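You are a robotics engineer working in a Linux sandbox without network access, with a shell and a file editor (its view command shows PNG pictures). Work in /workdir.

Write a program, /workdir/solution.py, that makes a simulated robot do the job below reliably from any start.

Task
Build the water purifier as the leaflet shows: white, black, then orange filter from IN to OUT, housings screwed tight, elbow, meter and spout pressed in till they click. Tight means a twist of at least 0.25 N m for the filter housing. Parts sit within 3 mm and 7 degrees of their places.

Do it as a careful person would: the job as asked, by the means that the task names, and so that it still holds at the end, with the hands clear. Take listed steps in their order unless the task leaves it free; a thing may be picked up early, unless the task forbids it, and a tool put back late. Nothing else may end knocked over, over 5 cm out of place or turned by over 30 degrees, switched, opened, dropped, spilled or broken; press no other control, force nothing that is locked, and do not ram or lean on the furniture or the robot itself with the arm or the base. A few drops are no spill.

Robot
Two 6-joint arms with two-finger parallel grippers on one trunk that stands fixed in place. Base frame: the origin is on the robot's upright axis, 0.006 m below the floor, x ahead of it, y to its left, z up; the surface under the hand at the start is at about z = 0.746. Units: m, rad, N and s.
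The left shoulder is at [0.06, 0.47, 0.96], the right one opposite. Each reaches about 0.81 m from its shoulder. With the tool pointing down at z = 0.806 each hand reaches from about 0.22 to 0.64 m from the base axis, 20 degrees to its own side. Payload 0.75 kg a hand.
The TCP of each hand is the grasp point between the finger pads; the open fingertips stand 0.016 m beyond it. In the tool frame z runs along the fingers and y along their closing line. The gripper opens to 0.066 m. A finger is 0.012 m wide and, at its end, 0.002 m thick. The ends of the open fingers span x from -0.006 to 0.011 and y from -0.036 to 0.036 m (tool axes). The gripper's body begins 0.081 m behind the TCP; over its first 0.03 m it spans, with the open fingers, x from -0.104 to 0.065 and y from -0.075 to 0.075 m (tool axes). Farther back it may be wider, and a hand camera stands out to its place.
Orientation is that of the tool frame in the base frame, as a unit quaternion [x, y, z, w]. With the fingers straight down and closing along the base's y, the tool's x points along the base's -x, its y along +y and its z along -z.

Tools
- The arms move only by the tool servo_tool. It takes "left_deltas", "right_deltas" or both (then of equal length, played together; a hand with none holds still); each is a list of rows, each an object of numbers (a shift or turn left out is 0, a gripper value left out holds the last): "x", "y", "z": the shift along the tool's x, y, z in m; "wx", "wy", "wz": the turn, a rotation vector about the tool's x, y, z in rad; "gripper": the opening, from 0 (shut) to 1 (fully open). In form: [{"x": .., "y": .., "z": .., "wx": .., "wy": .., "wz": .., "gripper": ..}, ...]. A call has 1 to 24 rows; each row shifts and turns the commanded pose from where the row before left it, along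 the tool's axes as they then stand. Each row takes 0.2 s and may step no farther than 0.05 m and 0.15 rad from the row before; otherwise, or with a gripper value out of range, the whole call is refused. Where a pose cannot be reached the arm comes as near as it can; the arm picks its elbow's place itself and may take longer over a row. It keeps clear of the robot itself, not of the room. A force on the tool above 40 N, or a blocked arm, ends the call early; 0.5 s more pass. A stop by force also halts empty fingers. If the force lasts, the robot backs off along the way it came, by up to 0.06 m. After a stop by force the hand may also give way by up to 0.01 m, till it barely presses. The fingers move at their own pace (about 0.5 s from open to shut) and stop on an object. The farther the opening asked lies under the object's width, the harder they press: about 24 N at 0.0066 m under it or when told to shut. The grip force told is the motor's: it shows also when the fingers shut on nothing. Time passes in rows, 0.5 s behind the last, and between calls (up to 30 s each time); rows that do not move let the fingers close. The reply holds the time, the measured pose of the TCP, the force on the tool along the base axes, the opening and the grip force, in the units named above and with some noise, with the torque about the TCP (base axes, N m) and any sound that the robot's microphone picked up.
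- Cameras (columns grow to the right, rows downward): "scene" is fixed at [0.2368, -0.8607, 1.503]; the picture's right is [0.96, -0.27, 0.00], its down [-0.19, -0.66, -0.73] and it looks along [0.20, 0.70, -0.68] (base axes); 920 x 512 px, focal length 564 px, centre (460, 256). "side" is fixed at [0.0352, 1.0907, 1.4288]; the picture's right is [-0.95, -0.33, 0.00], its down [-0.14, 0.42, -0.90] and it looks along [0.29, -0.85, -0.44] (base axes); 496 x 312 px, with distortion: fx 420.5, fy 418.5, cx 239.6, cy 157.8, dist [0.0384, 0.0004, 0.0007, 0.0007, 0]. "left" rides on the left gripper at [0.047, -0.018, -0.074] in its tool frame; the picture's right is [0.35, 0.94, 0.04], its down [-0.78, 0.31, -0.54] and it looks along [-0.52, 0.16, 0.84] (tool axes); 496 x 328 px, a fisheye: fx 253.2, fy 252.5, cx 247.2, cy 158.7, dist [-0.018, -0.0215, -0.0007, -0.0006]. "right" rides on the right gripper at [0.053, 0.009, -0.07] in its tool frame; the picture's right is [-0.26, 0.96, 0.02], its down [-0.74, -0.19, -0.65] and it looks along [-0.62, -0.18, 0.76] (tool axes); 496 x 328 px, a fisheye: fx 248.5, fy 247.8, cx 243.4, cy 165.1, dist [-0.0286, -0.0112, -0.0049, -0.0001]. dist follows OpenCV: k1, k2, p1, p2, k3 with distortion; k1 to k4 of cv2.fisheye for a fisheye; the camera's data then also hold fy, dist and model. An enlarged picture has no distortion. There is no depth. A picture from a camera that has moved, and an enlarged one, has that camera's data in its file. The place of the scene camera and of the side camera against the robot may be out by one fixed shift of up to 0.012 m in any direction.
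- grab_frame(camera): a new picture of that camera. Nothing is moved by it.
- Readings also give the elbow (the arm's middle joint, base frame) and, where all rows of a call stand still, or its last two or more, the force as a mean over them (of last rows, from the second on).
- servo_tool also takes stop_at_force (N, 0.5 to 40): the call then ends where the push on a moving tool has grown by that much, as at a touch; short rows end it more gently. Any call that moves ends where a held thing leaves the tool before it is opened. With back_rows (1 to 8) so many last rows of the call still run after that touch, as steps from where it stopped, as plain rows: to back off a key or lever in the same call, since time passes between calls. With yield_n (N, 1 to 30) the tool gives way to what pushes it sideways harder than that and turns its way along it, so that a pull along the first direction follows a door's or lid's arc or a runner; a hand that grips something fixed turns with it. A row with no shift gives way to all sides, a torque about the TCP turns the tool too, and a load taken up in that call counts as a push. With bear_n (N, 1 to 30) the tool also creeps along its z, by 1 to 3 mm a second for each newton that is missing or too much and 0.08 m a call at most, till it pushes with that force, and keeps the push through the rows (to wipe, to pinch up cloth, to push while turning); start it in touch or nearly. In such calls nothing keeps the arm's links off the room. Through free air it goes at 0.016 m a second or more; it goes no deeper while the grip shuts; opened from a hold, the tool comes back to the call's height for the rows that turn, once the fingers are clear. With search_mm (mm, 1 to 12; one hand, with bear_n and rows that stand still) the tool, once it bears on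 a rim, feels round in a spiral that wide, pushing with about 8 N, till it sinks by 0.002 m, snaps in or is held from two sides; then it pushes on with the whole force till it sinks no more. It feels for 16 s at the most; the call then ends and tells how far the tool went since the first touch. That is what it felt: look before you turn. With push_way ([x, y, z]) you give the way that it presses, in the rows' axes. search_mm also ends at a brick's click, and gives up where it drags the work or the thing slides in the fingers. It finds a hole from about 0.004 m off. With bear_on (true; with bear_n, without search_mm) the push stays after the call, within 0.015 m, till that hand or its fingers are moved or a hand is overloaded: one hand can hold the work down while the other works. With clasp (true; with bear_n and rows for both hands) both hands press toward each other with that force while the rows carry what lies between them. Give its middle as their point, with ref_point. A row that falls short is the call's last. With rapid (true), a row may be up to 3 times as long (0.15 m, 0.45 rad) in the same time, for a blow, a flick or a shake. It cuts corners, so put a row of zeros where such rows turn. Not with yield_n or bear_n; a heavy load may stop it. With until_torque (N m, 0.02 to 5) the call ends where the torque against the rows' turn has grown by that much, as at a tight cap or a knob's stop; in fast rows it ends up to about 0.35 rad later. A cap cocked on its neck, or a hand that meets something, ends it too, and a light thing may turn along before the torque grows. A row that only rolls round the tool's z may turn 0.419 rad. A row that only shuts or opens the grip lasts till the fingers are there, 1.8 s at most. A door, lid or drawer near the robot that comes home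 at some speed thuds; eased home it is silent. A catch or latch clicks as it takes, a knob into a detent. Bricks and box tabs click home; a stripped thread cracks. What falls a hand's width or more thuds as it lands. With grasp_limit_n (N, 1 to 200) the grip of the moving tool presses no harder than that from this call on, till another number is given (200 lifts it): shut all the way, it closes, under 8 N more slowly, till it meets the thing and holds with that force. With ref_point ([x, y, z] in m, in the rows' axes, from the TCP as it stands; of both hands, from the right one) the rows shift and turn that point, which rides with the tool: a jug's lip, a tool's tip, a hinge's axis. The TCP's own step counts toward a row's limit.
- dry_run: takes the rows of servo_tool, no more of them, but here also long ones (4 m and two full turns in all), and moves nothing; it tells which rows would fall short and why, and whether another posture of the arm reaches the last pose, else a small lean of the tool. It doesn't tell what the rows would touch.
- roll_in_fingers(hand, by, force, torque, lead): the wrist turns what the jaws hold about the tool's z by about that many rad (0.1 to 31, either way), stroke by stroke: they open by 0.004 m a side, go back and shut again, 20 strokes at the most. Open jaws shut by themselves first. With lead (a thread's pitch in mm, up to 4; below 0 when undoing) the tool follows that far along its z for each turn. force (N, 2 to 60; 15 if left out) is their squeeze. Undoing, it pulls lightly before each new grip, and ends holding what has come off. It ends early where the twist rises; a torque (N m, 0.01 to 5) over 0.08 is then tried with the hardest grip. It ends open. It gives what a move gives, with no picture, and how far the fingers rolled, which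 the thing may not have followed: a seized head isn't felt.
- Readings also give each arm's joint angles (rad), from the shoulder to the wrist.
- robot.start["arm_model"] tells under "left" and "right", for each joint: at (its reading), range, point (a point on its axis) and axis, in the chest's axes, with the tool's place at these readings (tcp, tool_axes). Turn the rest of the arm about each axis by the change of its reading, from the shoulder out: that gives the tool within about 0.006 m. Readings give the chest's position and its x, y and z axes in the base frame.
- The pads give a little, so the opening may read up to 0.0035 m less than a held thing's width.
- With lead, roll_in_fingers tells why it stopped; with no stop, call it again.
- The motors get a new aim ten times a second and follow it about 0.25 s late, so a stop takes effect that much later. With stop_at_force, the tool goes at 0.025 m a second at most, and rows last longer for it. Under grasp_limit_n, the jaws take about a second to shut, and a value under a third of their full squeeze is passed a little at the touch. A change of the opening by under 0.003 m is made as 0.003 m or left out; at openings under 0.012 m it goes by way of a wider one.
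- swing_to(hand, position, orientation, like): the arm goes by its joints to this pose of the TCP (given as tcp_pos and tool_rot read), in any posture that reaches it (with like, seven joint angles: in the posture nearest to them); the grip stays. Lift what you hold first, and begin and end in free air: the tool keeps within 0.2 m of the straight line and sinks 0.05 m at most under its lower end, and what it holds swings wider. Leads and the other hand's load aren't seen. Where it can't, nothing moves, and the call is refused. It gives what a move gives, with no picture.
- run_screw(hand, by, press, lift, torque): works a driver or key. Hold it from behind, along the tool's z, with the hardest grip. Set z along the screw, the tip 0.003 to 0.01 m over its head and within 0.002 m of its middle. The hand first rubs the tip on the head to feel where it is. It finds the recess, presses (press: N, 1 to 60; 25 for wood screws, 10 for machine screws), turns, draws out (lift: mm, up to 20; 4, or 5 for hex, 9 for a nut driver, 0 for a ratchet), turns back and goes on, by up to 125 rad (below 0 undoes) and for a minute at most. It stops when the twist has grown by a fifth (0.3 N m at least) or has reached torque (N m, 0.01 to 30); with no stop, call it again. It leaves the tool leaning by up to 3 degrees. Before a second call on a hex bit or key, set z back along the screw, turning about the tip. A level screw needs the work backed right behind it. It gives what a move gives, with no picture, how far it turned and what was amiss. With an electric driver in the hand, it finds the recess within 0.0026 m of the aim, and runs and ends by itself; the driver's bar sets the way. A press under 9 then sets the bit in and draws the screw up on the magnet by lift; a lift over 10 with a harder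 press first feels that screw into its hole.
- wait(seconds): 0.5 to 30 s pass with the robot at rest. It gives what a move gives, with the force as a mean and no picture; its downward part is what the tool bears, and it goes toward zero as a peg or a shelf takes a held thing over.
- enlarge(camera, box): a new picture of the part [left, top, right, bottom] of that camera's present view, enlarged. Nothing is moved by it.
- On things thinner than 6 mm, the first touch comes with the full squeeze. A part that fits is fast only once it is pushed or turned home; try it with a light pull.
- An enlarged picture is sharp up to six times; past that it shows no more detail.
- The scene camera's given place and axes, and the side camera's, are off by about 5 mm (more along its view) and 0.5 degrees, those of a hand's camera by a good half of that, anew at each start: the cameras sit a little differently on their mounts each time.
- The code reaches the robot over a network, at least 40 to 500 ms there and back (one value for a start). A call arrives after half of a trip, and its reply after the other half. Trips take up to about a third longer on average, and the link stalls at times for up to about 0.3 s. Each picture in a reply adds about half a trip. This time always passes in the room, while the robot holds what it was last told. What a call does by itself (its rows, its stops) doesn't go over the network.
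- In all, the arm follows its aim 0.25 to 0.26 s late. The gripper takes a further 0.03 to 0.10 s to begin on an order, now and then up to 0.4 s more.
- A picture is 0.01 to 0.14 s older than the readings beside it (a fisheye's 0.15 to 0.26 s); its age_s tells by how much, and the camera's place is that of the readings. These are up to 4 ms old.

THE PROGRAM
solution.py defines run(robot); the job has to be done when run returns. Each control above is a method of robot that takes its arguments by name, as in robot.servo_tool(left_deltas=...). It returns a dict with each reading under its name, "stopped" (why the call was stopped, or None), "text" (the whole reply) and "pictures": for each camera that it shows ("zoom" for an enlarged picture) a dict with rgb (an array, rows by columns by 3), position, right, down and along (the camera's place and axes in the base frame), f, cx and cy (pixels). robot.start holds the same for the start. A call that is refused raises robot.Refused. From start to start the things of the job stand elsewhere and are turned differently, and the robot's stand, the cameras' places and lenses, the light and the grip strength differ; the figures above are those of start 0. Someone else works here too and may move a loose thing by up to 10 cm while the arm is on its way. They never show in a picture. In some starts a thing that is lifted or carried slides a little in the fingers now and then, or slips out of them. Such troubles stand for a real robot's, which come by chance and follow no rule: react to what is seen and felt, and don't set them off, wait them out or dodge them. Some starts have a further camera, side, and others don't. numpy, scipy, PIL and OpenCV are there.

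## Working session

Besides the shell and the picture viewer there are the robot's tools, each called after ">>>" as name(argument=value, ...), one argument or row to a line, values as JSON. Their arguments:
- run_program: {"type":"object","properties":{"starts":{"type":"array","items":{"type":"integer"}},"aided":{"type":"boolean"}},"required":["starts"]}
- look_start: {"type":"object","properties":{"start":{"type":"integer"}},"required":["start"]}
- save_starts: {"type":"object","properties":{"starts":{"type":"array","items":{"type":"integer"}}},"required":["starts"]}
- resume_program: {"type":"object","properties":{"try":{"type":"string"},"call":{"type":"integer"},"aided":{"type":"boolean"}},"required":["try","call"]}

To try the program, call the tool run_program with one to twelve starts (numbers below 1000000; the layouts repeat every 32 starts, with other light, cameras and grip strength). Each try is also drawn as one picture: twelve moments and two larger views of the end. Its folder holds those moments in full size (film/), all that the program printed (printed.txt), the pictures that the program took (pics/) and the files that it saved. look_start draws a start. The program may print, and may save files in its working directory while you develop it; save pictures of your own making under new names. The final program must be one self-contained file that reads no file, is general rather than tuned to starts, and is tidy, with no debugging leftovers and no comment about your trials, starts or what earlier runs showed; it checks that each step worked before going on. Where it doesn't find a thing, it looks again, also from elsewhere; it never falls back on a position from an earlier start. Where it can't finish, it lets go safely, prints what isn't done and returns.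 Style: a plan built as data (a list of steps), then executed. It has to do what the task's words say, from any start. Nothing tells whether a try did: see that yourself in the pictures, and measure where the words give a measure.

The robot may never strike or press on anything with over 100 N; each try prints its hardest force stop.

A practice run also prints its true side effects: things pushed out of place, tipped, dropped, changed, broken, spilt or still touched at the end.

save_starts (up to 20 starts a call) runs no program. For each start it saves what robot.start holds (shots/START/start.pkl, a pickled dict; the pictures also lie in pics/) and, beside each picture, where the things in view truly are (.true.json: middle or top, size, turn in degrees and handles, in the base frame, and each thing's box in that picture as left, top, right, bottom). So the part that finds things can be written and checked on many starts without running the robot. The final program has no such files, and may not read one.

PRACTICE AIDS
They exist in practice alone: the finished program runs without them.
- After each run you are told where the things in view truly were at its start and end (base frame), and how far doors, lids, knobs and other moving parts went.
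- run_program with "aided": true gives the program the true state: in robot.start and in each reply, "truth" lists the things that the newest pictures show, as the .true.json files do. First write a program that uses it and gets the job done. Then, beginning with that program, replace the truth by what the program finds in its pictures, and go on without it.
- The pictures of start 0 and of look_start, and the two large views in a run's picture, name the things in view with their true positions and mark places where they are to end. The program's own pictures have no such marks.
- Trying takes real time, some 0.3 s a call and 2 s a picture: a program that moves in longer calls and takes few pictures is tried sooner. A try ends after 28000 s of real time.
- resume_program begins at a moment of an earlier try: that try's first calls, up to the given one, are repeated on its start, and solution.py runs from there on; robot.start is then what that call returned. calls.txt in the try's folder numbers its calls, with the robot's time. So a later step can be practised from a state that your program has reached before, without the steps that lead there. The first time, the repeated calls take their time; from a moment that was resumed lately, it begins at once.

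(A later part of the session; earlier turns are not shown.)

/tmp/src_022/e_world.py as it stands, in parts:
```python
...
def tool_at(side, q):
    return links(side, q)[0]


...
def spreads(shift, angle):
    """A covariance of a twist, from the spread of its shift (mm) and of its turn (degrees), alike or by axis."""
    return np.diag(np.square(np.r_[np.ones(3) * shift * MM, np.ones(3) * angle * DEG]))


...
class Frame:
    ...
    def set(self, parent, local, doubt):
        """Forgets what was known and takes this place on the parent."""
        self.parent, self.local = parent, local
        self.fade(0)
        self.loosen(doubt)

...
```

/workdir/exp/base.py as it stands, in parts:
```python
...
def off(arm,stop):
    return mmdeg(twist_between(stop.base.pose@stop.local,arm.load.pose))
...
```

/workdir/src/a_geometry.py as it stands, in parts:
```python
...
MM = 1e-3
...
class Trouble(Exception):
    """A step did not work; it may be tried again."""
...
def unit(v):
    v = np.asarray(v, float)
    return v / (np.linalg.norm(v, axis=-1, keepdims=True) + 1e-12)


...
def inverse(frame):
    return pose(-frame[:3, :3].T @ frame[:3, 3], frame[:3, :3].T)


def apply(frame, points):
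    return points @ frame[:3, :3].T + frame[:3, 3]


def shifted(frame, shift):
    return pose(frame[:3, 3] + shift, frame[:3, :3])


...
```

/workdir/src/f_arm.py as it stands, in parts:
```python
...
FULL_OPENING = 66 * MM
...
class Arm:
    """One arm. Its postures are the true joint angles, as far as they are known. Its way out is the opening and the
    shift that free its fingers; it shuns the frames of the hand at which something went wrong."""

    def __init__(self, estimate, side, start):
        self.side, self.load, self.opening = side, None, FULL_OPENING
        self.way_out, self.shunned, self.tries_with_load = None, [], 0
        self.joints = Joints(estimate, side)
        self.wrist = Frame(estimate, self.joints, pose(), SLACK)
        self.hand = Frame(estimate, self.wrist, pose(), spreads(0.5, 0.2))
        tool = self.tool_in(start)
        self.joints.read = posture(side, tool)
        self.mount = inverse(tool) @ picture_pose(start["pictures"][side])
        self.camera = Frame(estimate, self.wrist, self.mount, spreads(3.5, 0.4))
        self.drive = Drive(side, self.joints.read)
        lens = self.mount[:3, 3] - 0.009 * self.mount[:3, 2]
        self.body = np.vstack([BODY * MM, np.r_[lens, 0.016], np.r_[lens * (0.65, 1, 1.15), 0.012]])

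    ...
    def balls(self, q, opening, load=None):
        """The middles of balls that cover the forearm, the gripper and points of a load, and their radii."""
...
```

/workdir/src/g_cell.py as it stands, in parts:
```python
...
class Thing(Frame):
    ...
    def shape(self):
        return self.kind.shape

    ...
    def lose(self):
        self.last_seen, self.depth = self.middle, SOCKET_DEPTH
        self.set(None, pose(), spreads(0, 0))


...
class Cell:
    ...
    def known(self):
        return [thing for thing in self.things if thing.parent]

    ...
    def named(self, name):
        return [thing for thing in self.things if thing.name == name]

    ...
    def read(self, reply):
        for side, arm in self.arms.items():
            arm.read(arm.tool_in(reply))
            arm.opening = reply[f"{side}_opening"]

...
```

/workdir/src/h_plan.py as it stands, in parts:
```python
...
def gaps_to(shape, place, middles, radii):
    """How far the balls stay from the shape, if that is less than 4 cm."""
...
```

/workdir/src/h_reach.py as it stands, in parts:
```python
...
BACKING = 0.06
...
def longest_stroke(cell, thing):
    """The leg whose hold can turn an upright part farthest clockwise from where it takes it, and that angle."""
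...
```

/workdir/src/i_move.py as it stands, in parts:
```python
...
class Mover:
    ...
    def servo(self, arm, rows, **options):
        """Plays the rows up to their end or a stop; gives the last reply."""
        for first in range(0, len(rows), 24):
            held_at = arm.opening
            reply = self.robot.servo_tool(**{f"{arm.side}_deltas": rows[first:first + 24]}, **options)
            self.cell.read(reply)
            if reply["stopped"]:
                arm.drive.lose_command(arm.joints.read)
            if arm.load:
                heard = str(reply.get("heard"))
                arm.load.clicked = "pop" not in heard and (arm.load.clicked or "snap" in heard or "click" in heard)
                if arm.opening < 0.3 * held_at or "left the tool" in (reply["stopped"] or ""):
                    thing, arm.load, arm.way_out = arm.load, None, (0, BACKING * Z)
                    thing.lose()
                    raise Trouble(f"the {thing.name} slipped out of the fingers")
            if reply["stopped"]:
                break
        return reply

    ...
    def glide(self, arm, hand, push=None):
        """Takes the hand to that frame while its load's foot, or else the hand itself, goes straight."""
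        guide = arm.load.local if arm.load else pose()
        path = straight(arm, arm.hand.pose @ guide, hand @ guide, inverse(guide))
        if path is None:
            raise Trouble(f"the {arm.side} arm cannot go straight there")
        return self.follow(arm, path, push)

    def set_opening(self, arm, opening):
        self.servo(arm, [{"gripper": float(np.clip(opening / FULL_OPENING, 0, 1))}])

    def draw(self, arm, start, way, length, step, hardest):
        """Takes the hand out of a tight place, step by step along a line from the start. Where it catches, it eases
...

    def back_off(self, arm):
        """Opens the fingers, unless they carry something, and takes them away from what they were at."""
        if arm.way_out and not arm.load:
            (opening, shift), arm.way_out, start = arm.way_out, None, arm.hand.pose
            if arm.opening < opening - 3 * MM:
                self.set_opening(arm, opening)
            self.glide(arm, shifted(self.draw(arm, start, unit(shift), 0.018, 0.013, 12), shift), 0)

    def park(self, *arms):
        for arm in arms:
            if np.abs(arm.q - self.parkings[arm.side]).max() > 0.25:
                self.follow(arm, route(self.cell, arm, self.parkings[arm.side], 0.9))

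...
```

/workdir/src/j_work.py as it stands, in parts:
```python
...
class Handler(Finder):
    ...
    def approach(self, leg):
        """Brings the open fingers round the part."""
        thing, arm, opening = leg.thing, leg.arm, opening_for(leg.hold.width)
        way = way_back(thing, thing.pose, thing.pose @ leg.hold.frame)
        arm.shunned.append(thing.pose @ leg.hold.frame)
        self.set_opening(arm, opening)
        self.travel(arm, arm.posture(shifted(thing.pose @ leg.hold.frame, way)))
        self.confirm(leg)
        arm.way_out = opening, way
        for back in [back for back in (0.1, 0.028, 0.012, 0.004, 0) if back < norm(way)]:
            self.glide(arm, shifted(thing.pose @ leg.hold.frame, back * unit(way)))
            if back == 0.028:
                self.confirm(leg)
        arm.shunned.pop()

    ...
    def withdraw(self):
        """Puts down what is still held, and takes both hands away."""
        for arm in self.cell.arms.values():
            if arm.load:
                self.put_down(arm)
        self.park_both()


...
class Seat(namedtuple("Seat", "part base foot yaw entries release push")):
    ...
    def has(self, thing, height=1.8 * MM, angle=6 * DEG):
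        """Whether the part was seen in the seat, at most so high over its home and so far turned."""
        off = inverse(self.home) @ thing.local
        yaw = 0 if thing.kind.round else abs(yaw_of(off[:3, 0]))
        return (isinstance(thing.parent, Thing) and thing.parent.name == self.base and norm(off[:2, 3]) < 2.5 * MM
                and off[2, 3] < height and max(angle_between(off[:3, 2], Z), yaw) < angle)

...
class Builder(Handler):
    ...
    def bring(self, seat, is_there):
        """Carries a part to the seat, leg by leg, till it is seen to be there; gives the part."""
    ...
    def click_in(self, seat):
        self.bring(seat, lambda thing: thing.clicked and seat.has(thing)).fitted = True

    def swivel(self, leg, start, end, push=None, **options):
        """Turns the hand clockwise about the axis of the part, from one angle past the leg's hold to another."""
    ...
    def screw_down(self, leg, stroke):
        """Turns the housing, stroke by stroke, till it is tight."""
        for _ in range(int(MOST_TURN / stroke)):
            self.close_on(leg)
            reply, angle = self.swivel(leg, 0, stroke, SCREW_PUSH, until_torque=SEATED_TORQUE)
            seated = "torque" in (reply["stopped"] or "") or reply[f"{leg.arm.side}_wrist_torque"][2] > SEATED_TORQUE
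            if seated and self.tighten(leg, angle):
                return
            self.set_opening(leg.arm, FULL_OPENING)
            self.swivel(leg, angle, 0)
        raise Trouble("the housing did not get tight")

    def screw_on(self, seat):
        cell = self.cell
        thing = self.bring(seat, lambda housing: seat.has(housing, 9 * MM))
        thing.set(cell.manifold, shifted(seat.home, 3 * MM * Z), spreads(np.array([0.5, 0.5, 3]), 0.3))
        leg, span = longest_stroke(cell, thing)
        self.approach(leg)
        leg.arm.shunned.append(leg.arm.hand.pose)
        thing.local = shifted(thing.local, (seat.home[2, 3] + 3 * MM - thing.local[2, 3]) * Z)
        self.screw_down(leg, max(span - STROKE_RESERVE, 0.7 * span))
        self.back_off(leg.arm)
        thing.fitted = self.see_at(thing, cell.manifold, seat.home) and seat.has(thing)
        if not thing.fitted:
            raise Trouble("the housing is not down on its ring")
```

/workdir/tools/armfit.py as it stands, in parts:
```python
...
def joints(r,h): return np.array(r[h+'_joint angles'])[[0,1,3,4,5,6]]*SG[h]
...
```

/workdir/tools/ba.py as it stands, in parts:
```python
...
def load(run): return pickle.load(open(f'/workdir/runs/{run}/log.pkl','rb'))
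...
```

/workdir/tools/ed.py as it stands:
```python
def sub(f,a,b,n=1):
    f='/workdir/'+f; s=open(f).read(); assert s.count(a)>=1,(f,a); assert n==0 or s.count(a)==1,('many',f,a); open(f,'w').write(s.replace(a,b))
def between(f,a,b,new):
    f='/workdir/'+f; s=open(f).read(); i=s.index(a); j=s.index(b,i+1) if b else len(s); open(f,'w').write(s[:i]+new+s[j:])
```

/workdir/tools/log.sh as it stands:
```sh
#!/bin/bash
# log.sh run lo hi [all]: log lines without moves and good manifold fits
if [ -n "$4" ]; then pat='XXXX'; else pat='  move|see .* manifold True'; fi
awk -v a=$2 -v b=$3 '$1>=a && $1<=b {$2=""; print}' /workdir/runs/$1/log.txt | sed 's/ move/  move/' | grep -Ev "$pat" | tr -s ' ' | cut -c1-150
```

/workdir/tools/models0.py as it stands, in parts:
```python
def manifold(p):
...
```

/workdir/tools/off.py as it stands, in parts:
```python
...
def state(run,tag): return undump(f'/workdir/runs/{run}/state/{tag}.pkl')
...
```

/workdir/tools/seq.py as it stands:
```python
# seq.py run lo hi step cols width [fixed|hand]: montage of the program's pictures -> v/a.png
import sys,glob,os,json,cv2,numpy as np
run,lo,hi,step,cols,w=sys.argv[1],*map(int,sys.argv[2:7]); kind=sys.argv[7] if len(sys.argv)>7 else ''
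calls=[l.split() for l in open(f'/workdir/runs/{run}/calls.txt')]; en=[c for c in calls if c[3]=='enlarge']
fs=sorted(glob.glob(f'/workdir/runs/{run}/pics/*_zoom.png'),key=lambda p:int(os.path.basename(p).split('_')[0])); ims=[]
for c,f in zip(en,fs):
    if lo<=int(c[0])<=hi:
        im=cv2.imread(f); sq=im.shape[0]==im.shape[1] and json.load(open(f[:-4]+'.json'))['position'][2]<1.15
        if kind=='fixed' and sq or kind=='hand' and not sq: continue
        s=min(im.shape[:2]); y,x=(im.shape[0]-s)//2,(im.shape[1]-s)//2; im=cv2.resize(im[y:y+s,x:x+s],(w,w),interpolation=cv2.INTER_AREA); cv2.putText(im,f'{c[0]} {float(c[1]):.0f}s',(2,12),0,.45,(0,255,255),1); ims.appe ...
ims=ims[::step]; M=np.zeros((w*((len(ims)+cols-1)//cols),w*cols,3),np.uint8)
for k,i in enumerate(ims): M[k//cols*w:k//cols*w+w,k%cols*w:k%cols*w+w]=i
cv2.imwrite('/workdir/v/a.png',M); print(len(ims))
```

```bash
cd /workdir && tools/log.sh 037_start106 640 722 all | grep -v "search\|see .* manifold" | cut -c1-210 | tail -75
```

```text
657 CLOSED housing op 57.2 of 58.6 [-3.5 -0.4 -3.3 -0. -0.1 -0.3]
658 move right 7 err [ 0.9 2. 0. 0.6 -0.1 -0.2] F [-5. -5. 2.6] T [0.35, -0.07, 0.09] op 57.2 push 4
658 TURN 0>45 got 45.2 right tilt 40 T [0.35, -0.07, 0.09]
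660 move right 7 err [ 0.5 -0.7 -1.2 0. 0.2 -0.4] F [-14.1 -9.4 0.1] T [0.0, -0.26, -0.13] op 65.9
661 CLOSED housing op 57.2 of 58.6 [ 1.1 -0.7 0.6 0.1 0. 0.4]
662 move right 7 err [ 0.1 1.5 -0.2 0.5 0.4 -0.8] F [-8.5 -9.9 4.8] T [0.65, -0.05, 0.13] op 57.2 push 4
662 TURN 0>45 got 45.8 right tilt 40 T [0.65, -0.05, 0.13]
664 STOPPED stopped in row 4 (right hand): the force on the tool passed its limit at 53 N (the readings are from after the stop); the commanded pose i
665 TROUBLE something held the right arm up
665 FAILMOVE right 7 [ -4.1 2.7 -13.8 -1. 0.6 -44.3] dq [ 179.2 -48.2 130.6 -846.1 -181.6 1378.1] q [0.64, 0.89, 0.87, 0.52, 0.86, -0.86] F [-10.2, -1
666 move right 1 err [-0.8 -0.2 -8.8 -0.3 1. -0. ] F [-0.2 -1.1 -5.8] T [0.13, -0.27, 0.07] op 63.4 push 0
667 move right 1 err [ -1.3 -0.6 -12.8 -0.7 1. 0.2] F [ 8.7 8. -4.8] T [0.19, -0.14, -0.01] op 63.4 push 0
668 move right 1 err [ 0.2 0.8 1.3 0.3 0.3 -0.1] F [6.5 5.5 2.1] T [-0.13, 0.26, -0.1] op 63.4 push 0
669 move right 1 err [ 2.9 1. -2. 0.5 0.1 0.2] F [ 2.2 2.2 -7.1] T [0.14, -0.23, 0.07] op 63.4 push -6
670 move right 1 err [ 4. 1. 0.5 0.7 -0.3 0.2] F [11.9 11.3 -4.2] T [0.19, -0.24, 0.09] op 63.4 push -6
671 move right 3 err [ -1.5 2.4 -13.1 -0.3 1.2 0.3] F [ 2.1 2.6 -6. ] T [0.19, -0.23, 0.05] op 63.4 push 0
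673 move right 10 err [ -0.6 0.6 -10.4 -0.3 1.3 -0.1] F [20.4 14.2 0.2] T [-0.25, 0.17, 0.13] op 65.9
674 see right housing True e0.92 c0.88 s1.00 [ 0.3 2.2 -0.3 0.3 -0.1 -0. ]
675 move right 2 err [-0.4 1.7 5.5 0.4 -0.3 0.5] F [14.2 10.1 0.5] T [-0.21, 0.16, 0.11] op 65.9
676 see right housing True e0.92 c0.88 s1.00 [-0.1 0.1 -0. 0.1 -0. -0.1]
677 move right 2 err [-1.1 1.2 0.6 0.1 0.1 0.2] F [0.4 1.1 3.9] T [-0.2, 0.17, 0.15] op 65.9
678 move right 1 err [ 0.5 -0. -1.5 0.2 0.1 0.1] F [-4.2 -2.2 2.5] T [-0.15, 0.05, 0.09] op 65.9
679 move right 1 err [ 0.3 -0.4 -0.2 -0.2 -0.2 0. ] F [1.8 0.9 3.4] T [-0.06, 0.29, 0.13] op 65.9
680 CLOSED housing op 57.2 of 58.6 [-1. -0.4 -1.7 0.2 0.2 -0.2]
681 move right 7 err [ 0.3 1.5 0.2 0.3 -0. 0. ] F [-6. -7.4 2.8] T [0.43, -0.22, 0.16] op 57.2 push 4
681 TURN 0>45 got 45.0 right tilt 40 T [0.43, -0.22, 0.16]
683 move right 6 err [ 1.1 -0.2 -1. 0.2 -0.4 -0.3] F [-14.8 -9.3 0. ] T [0.09, -0.24, -0.17] op 65.9
684 CLOSED housing op 57.2 of 58.6 [ 0.5 -1.1 0.9 0.4 -0.3 0. ]
685 move right 7 err [ 0.5 1.5 0.2 0.5 -0.1 -0. ] F [-1.1 -2.2 3.4] T [0.35, -0.13, 0.12] op 57.2 push 4
685 TURN 0>45 got 45.0 right tilt 40 T [0.35, -0.13, 0.12]
687 move right 7 err [-0.4 -1.5 -0.6 -0.1 0. -0. ] F [-13.9 -9.5 0.1] T [0.04, -0.27, -0.15] op 65.9
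688 CLOSED housing op 57.6 of 58.6 [ 1.6 -0.1 -0.5 0. 0.1 0. ]
689 move right 7 err [-1.1 0.7 0.2 0.5 0.2 -0.8] F [-8.7 -9.5 4.4] T [0.48, 0.11, 0.13] op 57.6 push 4
689 TURN 0>45 got 45.8 right tilt 40 T [0.48, 0.11, 0.13]
691 move right 7 err [-0.2 -0.3 0.2 0.3 0.1 0. ] F [-14. -10.3 0.6] T [0.02, -0.27, -0.17] op 65.9
692 CLOSED housing op 58.0 of 58.6 [ 0.1 0.1 -0.3 -0.2 -0.2 0.1]
693 move right 7 err [-0.1 1.1 0.1 0.5 0.3 -0.6] F [-8.2 -8.9 4.5] T [0.55, -0.02, 0.14] op 58.0 push 4
693 TURN 0>45 got 45.6 right tilt 40 T [0.55, -0.02, 0.14]
695 move right 7 err [ 0.7 0.1 -0.2 0.2 -0.1 0.2] F [-9.1 -5.7 0.8] T [-0.05, -0.21, -0.09] op 65.9
696 CLOSED housing op 57.6 of 58.6 [-0.1 -0.6 0.3 -0.1 -0.2 -0.2]
697 move right 7 err [ 0.6 1.6 0.1 0.6 -0.1 -0.3] F [-4.2 -6. 3.5] T [0.53, -0.03, 0.14] op 57.6 push 4
697 TURN 0>45 got 45.3 right tilt 40 T [0.53, -0.03, 0.14]
699 move right 7 err [-0.3 -0.4 -0. 0.1 0.1 0.2] F [-14.6 -9.6 0. ] T [0.05, -0.26, -0.13] op 65.9
700 CLOSED housing op 58.0 of 58.6 [ 0.3 0.2 -0.3 -0.2 -0. -0.1]
701 move right 7 err [-0.2 1.4 0.3 0.7 -0. -0.3] F [-5.3 -6.6 3.9] T [0.47, -0.01, 0.13] op 58.0 push 4
701 TURN 0>45 got 45.3 right tilt 40 T [0.47, -0.01, 0.13]
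703 move right 7 err [-0. 0.8 -0.3 0.1 -0.1 0.1] F [-13.9 -9.6 -1.5] T [-0.01, -0.28, -0.14] op 65.9
704 CLOSED housing op 57.6 of 58.6 [-0.4 0.2 0.7 -0. -0.1 -0.1]
705 move right 7 err [ 0.6 1.6 -0.1 0.5 -0.1 -0.4] F [-3.6 -4. 2.3] T [0.43, -0.2, 0.13] op 57.6 push 4
705 TURN 0>45 got 45.4 right tilt 40 T [0.43, -0.2, 0.13]
707 STOPPED stopped in row 4 (right hand): the force on the tool passed its limit at 60 N (the readings are from after the stop); the commanded pose i
708 TROUBLE something held the right arm up
708 FAILMOVE right 7 [ -7.7 0.5 -14. -1.5 0.2 -44.2] dq [ 183. -60.7 154.9 -859.7 -182.1 1386.4] q [0.64, 0.88, 0.87, 0.51, 0.86, -0.86] F [-10.3, -11
709 move right 1 err [ -2.3 -0.7 -11. -0.8 0.8 0.4] F [ 4.4 4.3 -6.8] T [0.15, -0.23, 0.1] op 63.4 push 0
710 move right 1 err [-0.9 0. -2. -0.4 -0.1 0.4] F [-4.4 -3.8 4.4] T [-0.23, 0.23, -0.2] op 63.4 push 0
711 move right 2 err [ -1.7 -0.3 -11.6 -0.3 0.6 -0. ] F [ 2.2 1.7 -14.4] T [0.36, -0.1, 0.13] op 63.4 push -6
712 move right 1 err [-1.3 0.1 -3.5 -0.5 -0. 0.6] F [2.1 2.6 6. ] T [-0.38, 0.21, -0.27] op 63.4 push 0
713 move right 2 err [ -1.2 -0.5 -12.6 0.2 0.5 -0.1] F [ 6.7 5.9 -19.7] T [0.44, -0.02, 0.17] op 63.0 push -12
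714 move right 1 err [-0.6 0.6 -4.3 -0.1 -0. 0.1] F [-4.7 -5.9 4. ] T [-0.33, 0.07, -0.28] op 63.4 push 0
714 TROUBLE the right hand is caught
715 TROUBLE no free way for the arm
716 TROUBLE no free way for the arm
717 TROUBLE no free way for the arm
719 STOPPED stopped in row 4 (right hand): the force on the tool passed its limit at 50 N (the readings are from after the stop); the commanded pose i
720 TROUBLE something held the right arm up
720 FAILMOVE right 14 [ -6.5 2.5 -75.2 -1.6 0.8 -44.3] dq [ 182.8 -9.2 258.8 -794.4 -316.6 1289.2] q [0.64, 0.84, 0.76, 0.46, 1.0, -0.77] F [13.5, 13.
720 TROUBLE no free way for the arm
720 TROUBLE no free way for the arm
720 TROUBLE no free way for the arm
720 TROUBLE no free way for the arm
720 TROUBLE no free way for the arm
720 TROUBLE no free way for the arm
720 TROUBLE no free way for the arm
720 FAILED 18 screw a housing tight over the white filter
722 calls 722 pics 199 sim 990s cpu 81s mem 289MB
```

```bash
cd /workdir && python3 - <<'EOF'
exec(open('/workdir/tools/off.py').read())
D=pickle.load(open('/workdir/runs/037_start106/moves.pkl','rb'))
w=state('037_start106','s18'); c=w.cell; M=c.manifold.pose; arm=c.arms['right']
for e in D:
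    if e['call'] in (658,660,662,664,665,705,707,708,711,713):
        T=inverse(M)@tool_at(e['side'],e['q']); 
        m,r=arm.balls(e['q'],.066); h=[t for t in c.named('housing') if t.fitted][0]; g=gaps_to(h.shape,h.pose,m,r); k=g.argmin()
        print(e['call'],T[:3,3]/MM,'y',T[:3,1]*10,'z',T[:3,2]*10,'gap to middle housing %.1f'%(g[k]/MM),apply(inverse(tool_at('right',e['q'])),m[k])/MM,r[k])
EOF
ls runs/037_start106/film runs/037_start106/snap | tr '\n' ' '; grep -c TURN runs/037_start106/log.txt; grep TURN runs/037_start106/log.txt | awk '{print $4,$7,$9}' | uniq -c; grep "STOPPED" runs/037_start106/log.txt | head -1 | cut -c100-600; python3 -c "
import cv2
im=cv2.imread('/workdir/runs/037_start106/film.png'); print(im.shape); cv2.imwrite('/workdir/v/a.png',im[im.shape[0]*55//100:])"
```

```text
658 [  4.4  81.2 125.8] y [-3.8  9.2  0.5] z [ 5.5  2.7 -7.9] gap to middle housing 1.1 [ 14.6 -48.4 -14.7] 0.0
660 [  3.8  84.  127. ] y [-9.3  3.6  0.6] z [ 1.9  6.2 -7.6] gap to middle housing 13.7 [ 53.9  17.5 -77.2] 0.016
662 [  3.6  80.6 119.9] y [-3.7  9.3  0.5] z [ 5.5  2.6 -7.9] gap to middle housing -1.2 [ 16.4 -52.4 -23.7] 0.0
705 [  4.1  80.6 121.1] y [-3.8  9.2  0.4] z [ 5.6  2.6 -7.9] gap to middle housing -0.9 [ 14.6 -48.4 -14.7] 0.0
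711 [ -3.8  81.1 111. ] y [-4.   9.2  0.2] z [ 5.3  2.5 -8.1] gap to middle housing -5.5 [ 16.4 -52.4 -23.7] 0.0
713 [ -3.3  80.8 111.4] y [-4.   9.2  0.3] z [ 5.3  2.6 -8.1] gap to middle housing -5.7 [ 16.5 -52.4 -23.7] 0.0
runs/037_start106/film: 00_0s.png 01_36s.png 02_68s.png 03_121s.png 04_170s.png 05_239s.png 06_333s.png 07_457s.png 08_594s.png 09_735s.png 10_863s.png 11_994s.png  runs/037_start106/snap: 0721_end_scene.jpg 0722_end_side.jpg 21
      9 0>95 right 40
      1 0>95 right 41
      1 0>95 right 40
      1 93>99 right 40
      9 0>45 right 40
ded pose is now the measured one
(1000, 1280, 3)
```

View /workdir/v/a.png

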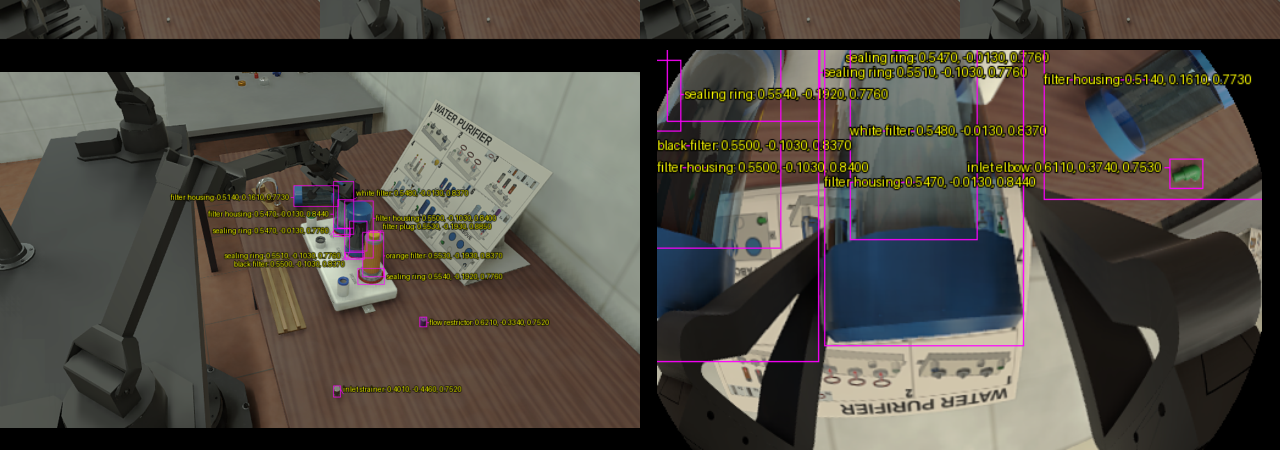

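```bash
cd /workdir && python3 - <<'EOF'
exec(open('/workdir/tools/off.py').read())
D=pickle.load(open('/workdir/runs/037_start106/moves.pkl','rb'))
w=state('037_start106','s18'); c=w.cell; M=c.manifold.pose; arm=c.arms['right']
for e in D:
    if e['call'] in (656,658,660,662,666,667,668,669,670,671,701,703,705,709,710,711,713):
        q=e['q']+arm.joints.offsets; T=inverse(M)@tool_at(e['side'],q); 
        m,r=arm.balls(q,.066); out=[]
        for h in c.known:
            if h.name=='housing' and not h.fitted: continue
            g=gaps_to(h.shape,h.pose,m,r); k=g.argmin(); out.append((round(g[k]/MM,1),h.name,apply(inverse(tool_at('right',q)),m[k])/MM))
        print(e['call'],T[:3,3]/MM,'y',T[:3,1]*10,'z',T[:3,2]*10,*sorted(out,key=lambda a:a[0])[0])
EOF
python3 tools/seq.py 037_start106 674 677 2 2 496 >/dev/null 2>&1; python3 -c "
import cv2,numpy as np
a=cv2.imread('/workdir/runs/037_start106/snap/0721_end_scene.jpg');b=cv2.imread('/workdir/runs/037_start106/snap/0722_end_side.jpg');print(a.shape,b.shape)
cv2.imwrite('/workdir/v/a.png',np.hstack([cv2.resize(i,(i.shape[1]*500//i.shape[0],500)) for i in (a,b)]))"
```

```text
656 [  2.7  90.5 128.6] y [-9.4  3.4  0. ] z [ 2.2  6.  -7.7] 12.5 white filter [ 8.5 33.  16.3]
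658 [  2.1  91.3 128.2] y [-4.2  9.1  0.1] z [ 5.8  2.8 -7.7] 9.3 housing [ 16.5 -52.4 -23.7]
660 [  2.6  89.4 122.6] y [-9.4  3.5  0.1] z [ 2.2  6.  -7.7] 12.1 housing [ 53.9  17.5 -77.2]
662 [  1.3  90.7 122.3] y [-4.1  9.1  0.1] z [ 5.8  2.7 -7.7] 5.1 housing [ 16.4 -52.4 -23.7]
666 [ -2.7  92.8 114.2] y [-4.4  9.   0. ] z [ 5.5  2.7 -7.9] 3.1 housing [ 18.1 -56.  -31.7]
667 [ -3.2  92.4 114.4] y [-4.4  9.  -0. ] z [ 5.5  2.7 -7.9] 3.0 housing [ 18.1 -56.  -31.7]
668 [ -1.2  93.9 114.8] y [-4.3  9.   0.1] z [ 5.6  2.8 -7.8] 3.0 housing [ 18.1 -56.  -31.7]
669 [  1.4  93.9 125.5] y [-4.4  9.   0.1] z [ 5.6  2.8 -7.8] 9.9 housing [ 16.5 -52.4 -23.7]
670 [  0.1  93.2 139. ] y [-4.4  9.   0.1] z [ 5.7  2.8 -7.7] 14.1 white filter [  8.5 -33.   16.3]
671 [ -6.5  94.4 157. ] y [-4.4  9.   0. ] z [ 5.4  2.7 -7.9] 24.6 plug [  8.4 -33.   16.3]
701 [  1.   90.6 123.4] y [-4.2  9.1  0.1] z [ 5.8  2.8 -7.6] 6.0 housing [ 16.4 -52.4 -23.7]
703 [  2.1  90.9 123.6] y [-9.4  3.4 -0. ] z [ 2.2  6.  -7.7] 12.9 housing [ 53.9  17.5 -77.2]
705 [  1.7  90.8 123.5] y [-4.2  9.1  0. ] z [ 5.8  2.7 -7.7] 6.3 housing [ 16.4 -52.4 -23.7]
709 [ -7.9  90.2 111.8] y [-4.4  9.  -0.2] z [ 5.5  2.6 -7.9] 2.1 housing [ 18.  -56.  -31.7]
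710 [ -5.1  91.4 108.8] y [-4.4  9.  -0.2] z [ 5.7  2.6 -7.8] -0.2 housing [ 18.  -56.  -31.7]
711 [ -5.9  91.  113.2] y [-4.4  9.  -0.1] z [ 5.6  2.6 -7.9] 2.8 housing [ 18.1 -56.  -31.7]
713 [ -5.5  90.8 113.6] y [-4.4  9.  -0.1] z [ 5.6  2.6 -7.9] 2.4 housing [ 18.  -56.  -31.7]
(512, 920, 3) (312, 496, 3)
```

View /workdir/v/a.png

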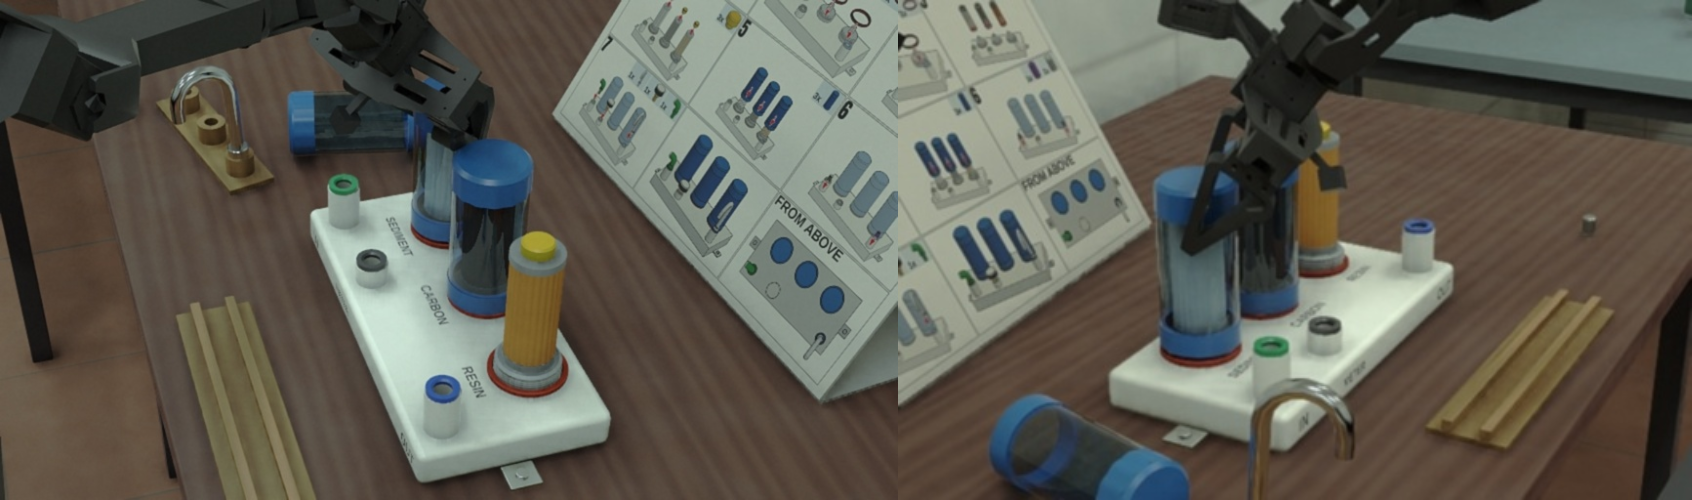

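```bash
cd /workdir && grep -n "STEP 2[3-6]" runs/037_start100/log.txt; tools/log.sh 037_start100 1500 1700 all | grep -v "search\| at \|see .* manifold" | cut -c1-175 | sed -n '/STEP 26/,$p' | grep -v "move right [0-9]* err .* op 2[0-9]\.[0-9]$" | head -90 | tail -62
```

```text
1704:1396 2083.4 STEP 23 click the elbow into IN
1847:1517 2301.3 STEP 24 bring the spout over early if the meter would bar its way
1849:1517 2301.3 STEP 25 click the meter into its port
1922:1564 2363.0 STEP 26 click the spout into OUT
1599 move right 1 err [-0.1 0.8 1.4 0.5 -0.1 -0.4] F [ 1.1 0.4 -6.4] T [-0.03, -0.15, -0.25] op 25.5 push 0
1600 move right 6 err [ 0.7 0.7 0.8 0.1 -0. -0.3] F [ 2.1 1.1 -5.2] T [-0.05, -0.17, -0.19] op 25.5 push 0
1603 see scene spout True e0.65 c0.70 s0.74 [ 1. 7.3 4.8 -3. -6.4 -1.3]
1604 see side spout True e0.76 c0.70 s0.77 [ 0.5 6.6 3.5 -1.9 0.4 -2.6]
1607 move right 24 err [-2.8 -0.9 3.9 0.3 -0.7 0.1] F [-3.1 -1.5 -1.9] T [-0.13, 0.16, 0.03] op 65.5
1608 see right spout True e0.75 c0.70 s0.82 [ 1.5 -3.3 2.5 -2.4 1.6 -2.4]
1610 move right 22 err [ 1.9 0.8 -5.3 -0.4 0.5 0.2] F [-12.3 -9.4 -8.4] T [0.27, -0.13, 0.05] op 65.5
1611 see right spout True e0.82 c0.70 s0.94 [ 0.4 1.1 0.6 0.3 4.9 -0.6]
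1613 move right 10 err [ 0.4 -0.2 -0.5 0.2 -0. 0.1] F [1.4 7.7 1. ] T [-0.19, 0.0, -0.15] op 65.5
1614 see right spout True e0.76 c0.70 s0.80 [-3.7 -2.9 1.9 4.1 3.7 -1.3]
1614 SEEN spout True [ -79. -124.6 19.9 -2.1 -1.4 -176.8]
1614 LEG spout 2.3 1.5s right tilt 3>0 w12 from [ 396.5 -265.6 841.4] to [ -78. -125. 21.] yaw 180 True
1618 see right spout True e0.90 c0.70 s0.72 [ 0. -0.4 -0.7 1.1 -0.1 -0.4]
1621 see right spout True e0.71 c0.70 s0.79 [-0.3 -0.4 0.8 0.8 0.1 -0.4]
1625 SOUND snap
1625 CLOSED spout op 10.6 of 11.8 [ 0.4 -0.5 -0.2 0.3 0.2 -0.2]
1625 LEG spout 2.0 0.0s right held tilt 4>1 w12 from [ 396. -265.3 840.9] to [ -78. -125. 21.] yaw 180 True
1626 move right 2 err [-1.2 0.1 0.4 -0.2 0.1 0.4] F [-10.6 -4.9 3.2] T [0.24, -0.2, 0.01] op 10.5 push 0
1627 move right 1 err [-1.1 0.2 3.8 -0.2 -0.1 0.3] F [-11.8 -5.4 12.6] T [-0.08, 0.19, 0.06] op 10.5 push 0
1628 move right 1 err [-1.1 0.2 2. -0.2 0.1 0.3] F [-11.3 -5.1 15.9] T [-0.19, -0.13, 0.06] op 10.5 push 6
1629 move right 1 err [-1. 0.2 1.8 -0.2 0.2 0.3] F [-13.5 -6.7 19.7] T [0.1, -0.17, -0.02] op 10.5 push 12
1630 move right 1 err [-0.7 0.1 0.8 -0. -0.1 0.2] F [ 0.9 2.3 26.3] T [-0.33, 0.27, 0.13] op 10.5 push 18
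1631 move right 1 err [-0.7 0.1 2. -0. -0.1 0.2] F [-11.7 -4.6 26.6] T [-0.04, -0.2, 0.07] op 10.5 push 18
1632 move right 1 err [-0.7 0. 1.9 -0.1 0.1 0.2] F [-9.2 -4.2 29.3] T [-0.12, 0.15, 0.09] op 10.5 push 24
1633 move right 1 err [-0.7 0.1 1.8 -0.1 -0.1 0.1] F [-2.3 -0.2 35.6] T [-0.01, 0.17, 0.14] op 10.5 push 30
1634 move right 1 err [-0.7 0.2 0.8 -0.1 0.5 0.3] F [-13. -6.3 6.3] T [0.03, -0.31, -0.01] op 10.5 push 0
1636 move right 1 err [ 2.4 -2.7 0.2 -0.1 -0. -0.4] F [ 0.9 0.5 -6.3] T [0.14, -0.24, -0.08] op 25.5 push 0
1637 move right 1 err [ 1. -0.7 -0.2 -0.2 -0. -0.3] F [ 1.1 0.7 -6.6] T [0.18, -0.2, -0.05] op 25.5 push 0
1638 move right 6 err [-0.3 -0.5 -0.1 0.1 -0.2 0.1] F [ 1.8 0.3 -5.7] T [0.02, -0.31, 0.0] op 25.5 push 0
1641 see scene spout True e0.77 c0.70 s0.80 [-0. -0.2 0.2 0.4 -2.4 -2.2]
1642 see side spout True e0.91 c0.70 s0.80 [ 0. -0. -0.2 -0.1 -3.1 -2. ]
1645 move right 24 err [-0.4 -1. 3.4 0.2 -0.9 -0.1] F [-4.2 -0.8 -3.9] T [-0.05, -0.18, -0.07] op 65.5
1646 see right spout True e0.85 c0.70 s0.81 [-0. -0.4 1.5 0.1 1.7 -1.2]
1648 move right 22 err [ 2.6 -0.9 -4.8 -0.5 0.5 -0. ] F [-8.4 -7.8 -4.7] T [-0.06, -0.07, 0.0] op 65.5
1649 see right spout True e0.78 c0.70 s0.85 [ 0. -1.1 0.8 0.6 1.4 -2.2]
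1651 move right 10 err [ 1.5 1.2 -1.1 0.4 0.1 -0.1] F [1.9 7.5 0.6] T [-0.2, 0.15, -0.16] op 65.5
1652 see right spout True e0.82 c0.70 s0.80 [ 0.1 -0.2 1.4 2.1 2. -2.6]
1652 SEEN spout True [ -77.9 -125. 20.9 -0. 0.1 -176.8]
1652 LEG spout 2.4 1.6s right tilt 0>0 w12 from [ 399.5 -264.3 843.4] to [ -78. -125. 21.] yaw 180 True
1656 see right spout True e0.89 c0.70 s0.72 [ 0.2 -0.3 0. -0.1 -0.4 0.3]
1659 see right spout True e0.74 c0.70 s0.84 [-0. 0.4 -0.2 0.1 -0.1 0.2]
1663 CLOSED spout op 10.5 of 11.8 [ 0.4 0.7 0.2 -0.1 -0.3 -0.1]
1663 LEG spout 2.0 0.0s right held tilt 0>0 w12 from [ 399.4 -264.4 843.4] to [ -78. -125. 21.] yaw 180 True
1664 move right 2 err [-0.2 -0.1 0.1 0. -0. 1. ] F [-7.3 -5.1 0.5] T [0.2, -0.19, 0.12] op 10.5 push 0
1665 move right 1 err [ 0.1 -0. 3.8 0. -0.2 0.9] F [-0.5 -1.8 12.4] T [-0.22, 0.31, 0.13] op 10.5 push 0
1666 move right 1 err [-0.1 -0.2 1.9 0.1 -0.2 0.3] F [-3.6 -3.4 14.2] T [-0.03, -0.35, 0.19] op 10.5 push 6
1667 move right 1 err [ 0. -0.1 1.9 0.1 -0.2 0.3] F [-9.1 -5.4 16.3] T [0.06, -0.39, 0.16] op 10.5 push 12
1668 move right 1 err [ 0.1 -0.1 1.9 0.1 -0.2 0.3] F [-8. -5. 23.3] T [0.32, -0.18, 0.11] op 10.5 push 18
1669 move right 1 err [ 0.4 -0.1 0.2 0. -0.2 0.1] F [-1.2 -1.6 27. ] T [-0.13, 0.12, 0.23] op 10.5 push 24
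1670 move right 1 err [ 0.4 -0.1 1.8 0.2 -0.1 0.1] F [-5.2 -3.9 28.8] T [-0.17, 0.25, 0.2] op 10.5 push 24
1671 move right 1 err [ 0.5 -0.1 1.7 0. -0.2 0.2] F [ 2.8 -0.1 36. ] T [0.28, 0.19, 0.22] op 10.6 push 30
1672 move right 1 err [ 0.1 0.1 0.8 0. -0.1 0.2] F [-9. -5.7 0.3] T [0.84, -0.74, 0.12] op 10.6 push 0
1674 move right 1 err [-0.3 0.3 2.4 0. -0.2 0.1] F [ 3.8 0. -6. ] T [0.03, -0.06, -0.05] op 25.6 push 0
1675 move right 1 err [ 0.8 0.7 1.8 0. -0. 0.1] F [ 1. 0.4 -5.9] T [0.09, -0.3, 0.0] op 25.6 push 0
1676 move right 6 err [ 0. 0.4 1.3 0. 0.1 -0. ] F [ 0.9 1.4 -5.4] T [0.05, -0.25, -0.01] op 25.6 push 0
1679 see scene spout True e0.76 c0.70 s0.80 [ 0. -0.2 0.1 0.4 -2.3 -2.1]
1680 see side spout True e0.91 c0.70 s0.80 [-0. 0. -0.2 -0.1 -3.1 -2. ]
1683 move right 24 err [-1.7 -2.1 3.5 0.3 -0.9 -0.5] F [-4. -0.7 -5.8] T [-0.03, -0.14, -0.08] op 65.6
1684 see right spout True e0.85 c0.70 s0.81 [ 0. -0.4 1.6 0. 1.6 -1.1]
1686 move right 22 err [ 2.4 1.9 -4.7 -0.3 0.2 0.2] F [-10.6 -8.8 -7.9] T [0.24, -0.13, 0.04] op 65.6
1687 see right spout True e0.82 c0.70 s0.85 [ 0.3 -1.5 1.4 0.9 1.3 -1.9]
1689 move right 10 err [ 1.1 -0.3 -1.4 0.3 0. -0. ] F [1.4 6.6 1.4] T [-0.17, 0.17, -0.2] op 65.6
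```

```bash
cd /workdir && cat > /tmp/e4.py <<'EOF'
exec(open('/workdir/tools/ed.py').read())
sub('src/f_arm.py', '''    """One arm. Its postures are the true joint angles, as far as they are known. Its way out is the opening and the
    shift that free its fingers; it shuns the frames of the hand at which something went wrong."""
''', '''    """One arm. Its postures are the true joint angles, as far as they are known. Its work is the part that it last
    went for, its way out the opening and the shift that free its fingers; it shuns the frames of the hand at which
    something went wrong."""
''')
sub('src/f_arm.py', 'self.side, self.load, self.opening = side, None, FULL_OPENING', 'self.side, self.work, self.load, self.opening = side, None, None, FULL_OPENING')
between('src/i_move.py', '''            if arm.load:
                heard''', '''            if reply["stopped"]:
                break''', '''            if arm.work:
                heard = str(reply.get("heard"))
                arm.work.clicked = "pop" not in heard and (arm.work.clicked or "snap" in heard or "click" in heard)
            if arm.load and (arm.opening < 0.3 * held_at or "left the tool" in (reply["stopped"] or "")):
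                thing, arm.load, arm.way_out = arm.load, None, (0, BACKING * Z)
                thing.lose()
                raise Trouble(f"the {thing.name} slipped out of the fingers")
''')
between('src/i_move.py', '''    def back_off''', '''    def park(''', '''    def open_to(self, arm, opening):
        """Opens the fingers at least so wide, and tells whether they got there; they give way to what they meet."""
        if arm.opening < opening - 3 * MM:
            self.set_opening(arm, opening)
            if arm.opening < opening - 1.5 * MM:
                self.set_opening(arm, arm.opening - MM)
                return False
        return True

    def back_off(self, arm):
        """Opens the fingers, unless they carry something, and takes them away from what they were at."""
        if arm.way_out and not arm.load:
            (opening, shift), arm.way_out, start = arm.way_out, None, arm.hand.pose
            self.open_to(arm, opening)
            self.glide(arm, shifted(self.draw(arm, start, unit(shift), 0.018, 0.013, 24), shift), 0)

''')
sub('src/j_work.py', '''        arm.way_out = opening, way
''', '''        arm.work, arm.way_out = thing, (opening, way)
''')
sub('src/j_work.py', '''        self.bring(seat, lambda thing: thing.clicked and seat.has(thing)).fitted = True
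''', '''        """Presses a fitting in till it clicks, or till it is seen right down after several hard pushes."""
        looks = itertools.count()
        self.bring(seat, lambda thing: seat.has(thing) if thing.clicked
                   else next(looks) > 4 and seat.has(thing, 0.5 * MM)).fitted = True
''')
sub('src/j_work.py', '''            self.set_opening(leg.arm, FULL_OPENING)
            self.swivel(leg, angle, 0)
''', '''            self.glide(leg.arm, leg.arm.hand.pose, 0)
            if not self.open_to(leg.arm, FULL_OPENING):
                leg.arm.shunned.append(leg.arm.hand.pose)
                raise Trouble("the fingers have no room to open")
            self.swivel(leg, angle, 0)
''')
between('src/j_work.py', '''    def screw_on''', '''        self.screw_down(leg, max''', '''    def screw_on(self, seat):
        """Puts a housing on its thread and screws it down. The hand keeps to the height of the thread's start, and
        has room to sink from there."""
        cell = self.cell
        thing = self.bring(seat, lambda housing: seat.has(housing, 9 * MM))
        thing.set(cell.manifold, seat.home, spreads(np.array([0.5, 0.5, 3]), 0.3))
        leg, span = longest_stroke(cell, thing)
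        thing.local = shifted(seat.home, 3 * MM * Z)
        self.approach(leg)
        leg.arm.shunned.append(leg.arm.hand.pose)
        thing.local = shifted(thing.local, (seat.release * MM - thing.local[2, 3]) * Z)
''')
EOF
python3 /tmp/e4.py; grep -h "move .* op " runs/037_start*/log.txt | awk '{for(i=1;i<=NF;i++) if($i=="op") print int($(i+1)*2)/2}' | sort -n | uniq -c | awk '$1>3{printf "%s:%s ",$2,$1}'; echo; grep -n "def \|wrap" tools/dev.py | cut -c1-110 | head -40; (timeout 550 python3 tools/ghost.py 8 14 0.3 2>&1 | tail -16 | cut -c1-200) & (timeout 550 python3 tools/ghost.py 0 6 0.3 2>&1 | tail -16 | cut -c1-200); wait
```

```text
3:38 3.5:163 4:27 10.5:645 11:115 13:24 13.5:61 14.5:56 15:51 15.5:18 22:571 22.5:99 25:24 25.5:581 26:140 29.5:89 30:66 30.5:40 31:5 31.5:4 35.5:21 36:278 36.5:148 37:401 37.5:85 38:36 39.5:6 40:42 44.5:31 45:33 45.5:4 46.5:46 47:34 47.5:5 50.5:24 51:76 51.5:75 52:68 52.5:30 55.5:25 56:20 56.5:21 57:238 57.5:129 58:347 63:12 65:7 65.5:332 66:732 
2:# ---- development wrapper (not part of the final program)
6:def dlog(*a): print('%4d %6.1f' % (DEV.calls, DEV.t), *a, file=DEV.log)
8:    def __init__(s, robot): s._r = robot; s.start = robot.start; s.Refused = robot.Refused
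9:    def __getattr__(s, name):
12:        def call(**k):
20:def overlay(v, shape, places, screens, text, size=360):
30:def patch(cls, name):
31:    def deco(f):
34:def mmdeg(t): return np.r_[t[:3] / MM, t[3:] / DEG]
36:def _(old, v, shape, expected, doubt, screens=()):
39:def _(old, v, shape, expected, doubt, screens, twins):
41:def _seen(cell, v, name, ok):
49:def _(old, cell, v, thing):
52:def _(old, cell, v, arm):
55:def _(old, cell, name, v, things, *a, **k):
59:def _(old, w, arm, path, push=None, **k):
68:    def persistent_id(s, o):
72:    def persistent_load(s, p): return s.robot if p == 'robot' else globals()[p]
73:def dump(worker, tag):
78:def undump(path, robot=None):
82:def finish():
87:def _(old, cell, name, v, **k):
92:def P(x,y,z,yaw=0): return pose(np.array([x,y,z])*MM,turn(yaw*DEG*Z))
93:def rel(c,t):
95:def snap(w,tag,point,radius=.06,cams=None):
100:def tilt_of(h): return np.arccos(np.clip(-h[2,2],-1,1))/DEG
102:def _(old,e,text): old(e,text); dlog('TROUBLE',text); DEV.troubles.append('%d:%s'%(DEV.calls,text.replace(
105:def next_leg(cell,things,goal,*a):
110:def _(old,w,arm,hand,push=None):
115:def _(old,w,arm,o):
119:def _(old,w,leg):
124:def _(old,w,arm,*a):
127:def _(old,w,t,*a):
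130:def _(old,w,leg,a,b,push=None,**k):
135:def _(old,w,t,*a):
137:def loud(action):
138:    def f(*a):
144:def run_steps(robot,steps,w=None,final=True,first=0):
8 ok 23 [115, 155, 75] 55s  
9 ok 23 [65, 21, 95] 50s  
10 ok 23 [75, 21, 105] 49s  
11 ok 20 [85, 95, 115] 50s  
12 ok 24 [105, 155, 75] 54s {'SOMEONE moved plug': 1} 
13 ok 24 [55, 95, 21] 45s {'SOMEONE moved plug': 1} 
0 ok 23 [85, 35, 125] 78s  
1 ok 24 [85, 125, 55] 57s  
2 ok 21 [95, 75, 135] 44s  
3 ok 22 [115, 65, 165] 48s {'SOMEONE moved white filter': 1} 
4 ok 24 [21, 55, 55] 83s  
5 ok 23 [55, 105, 45] 36s  
```

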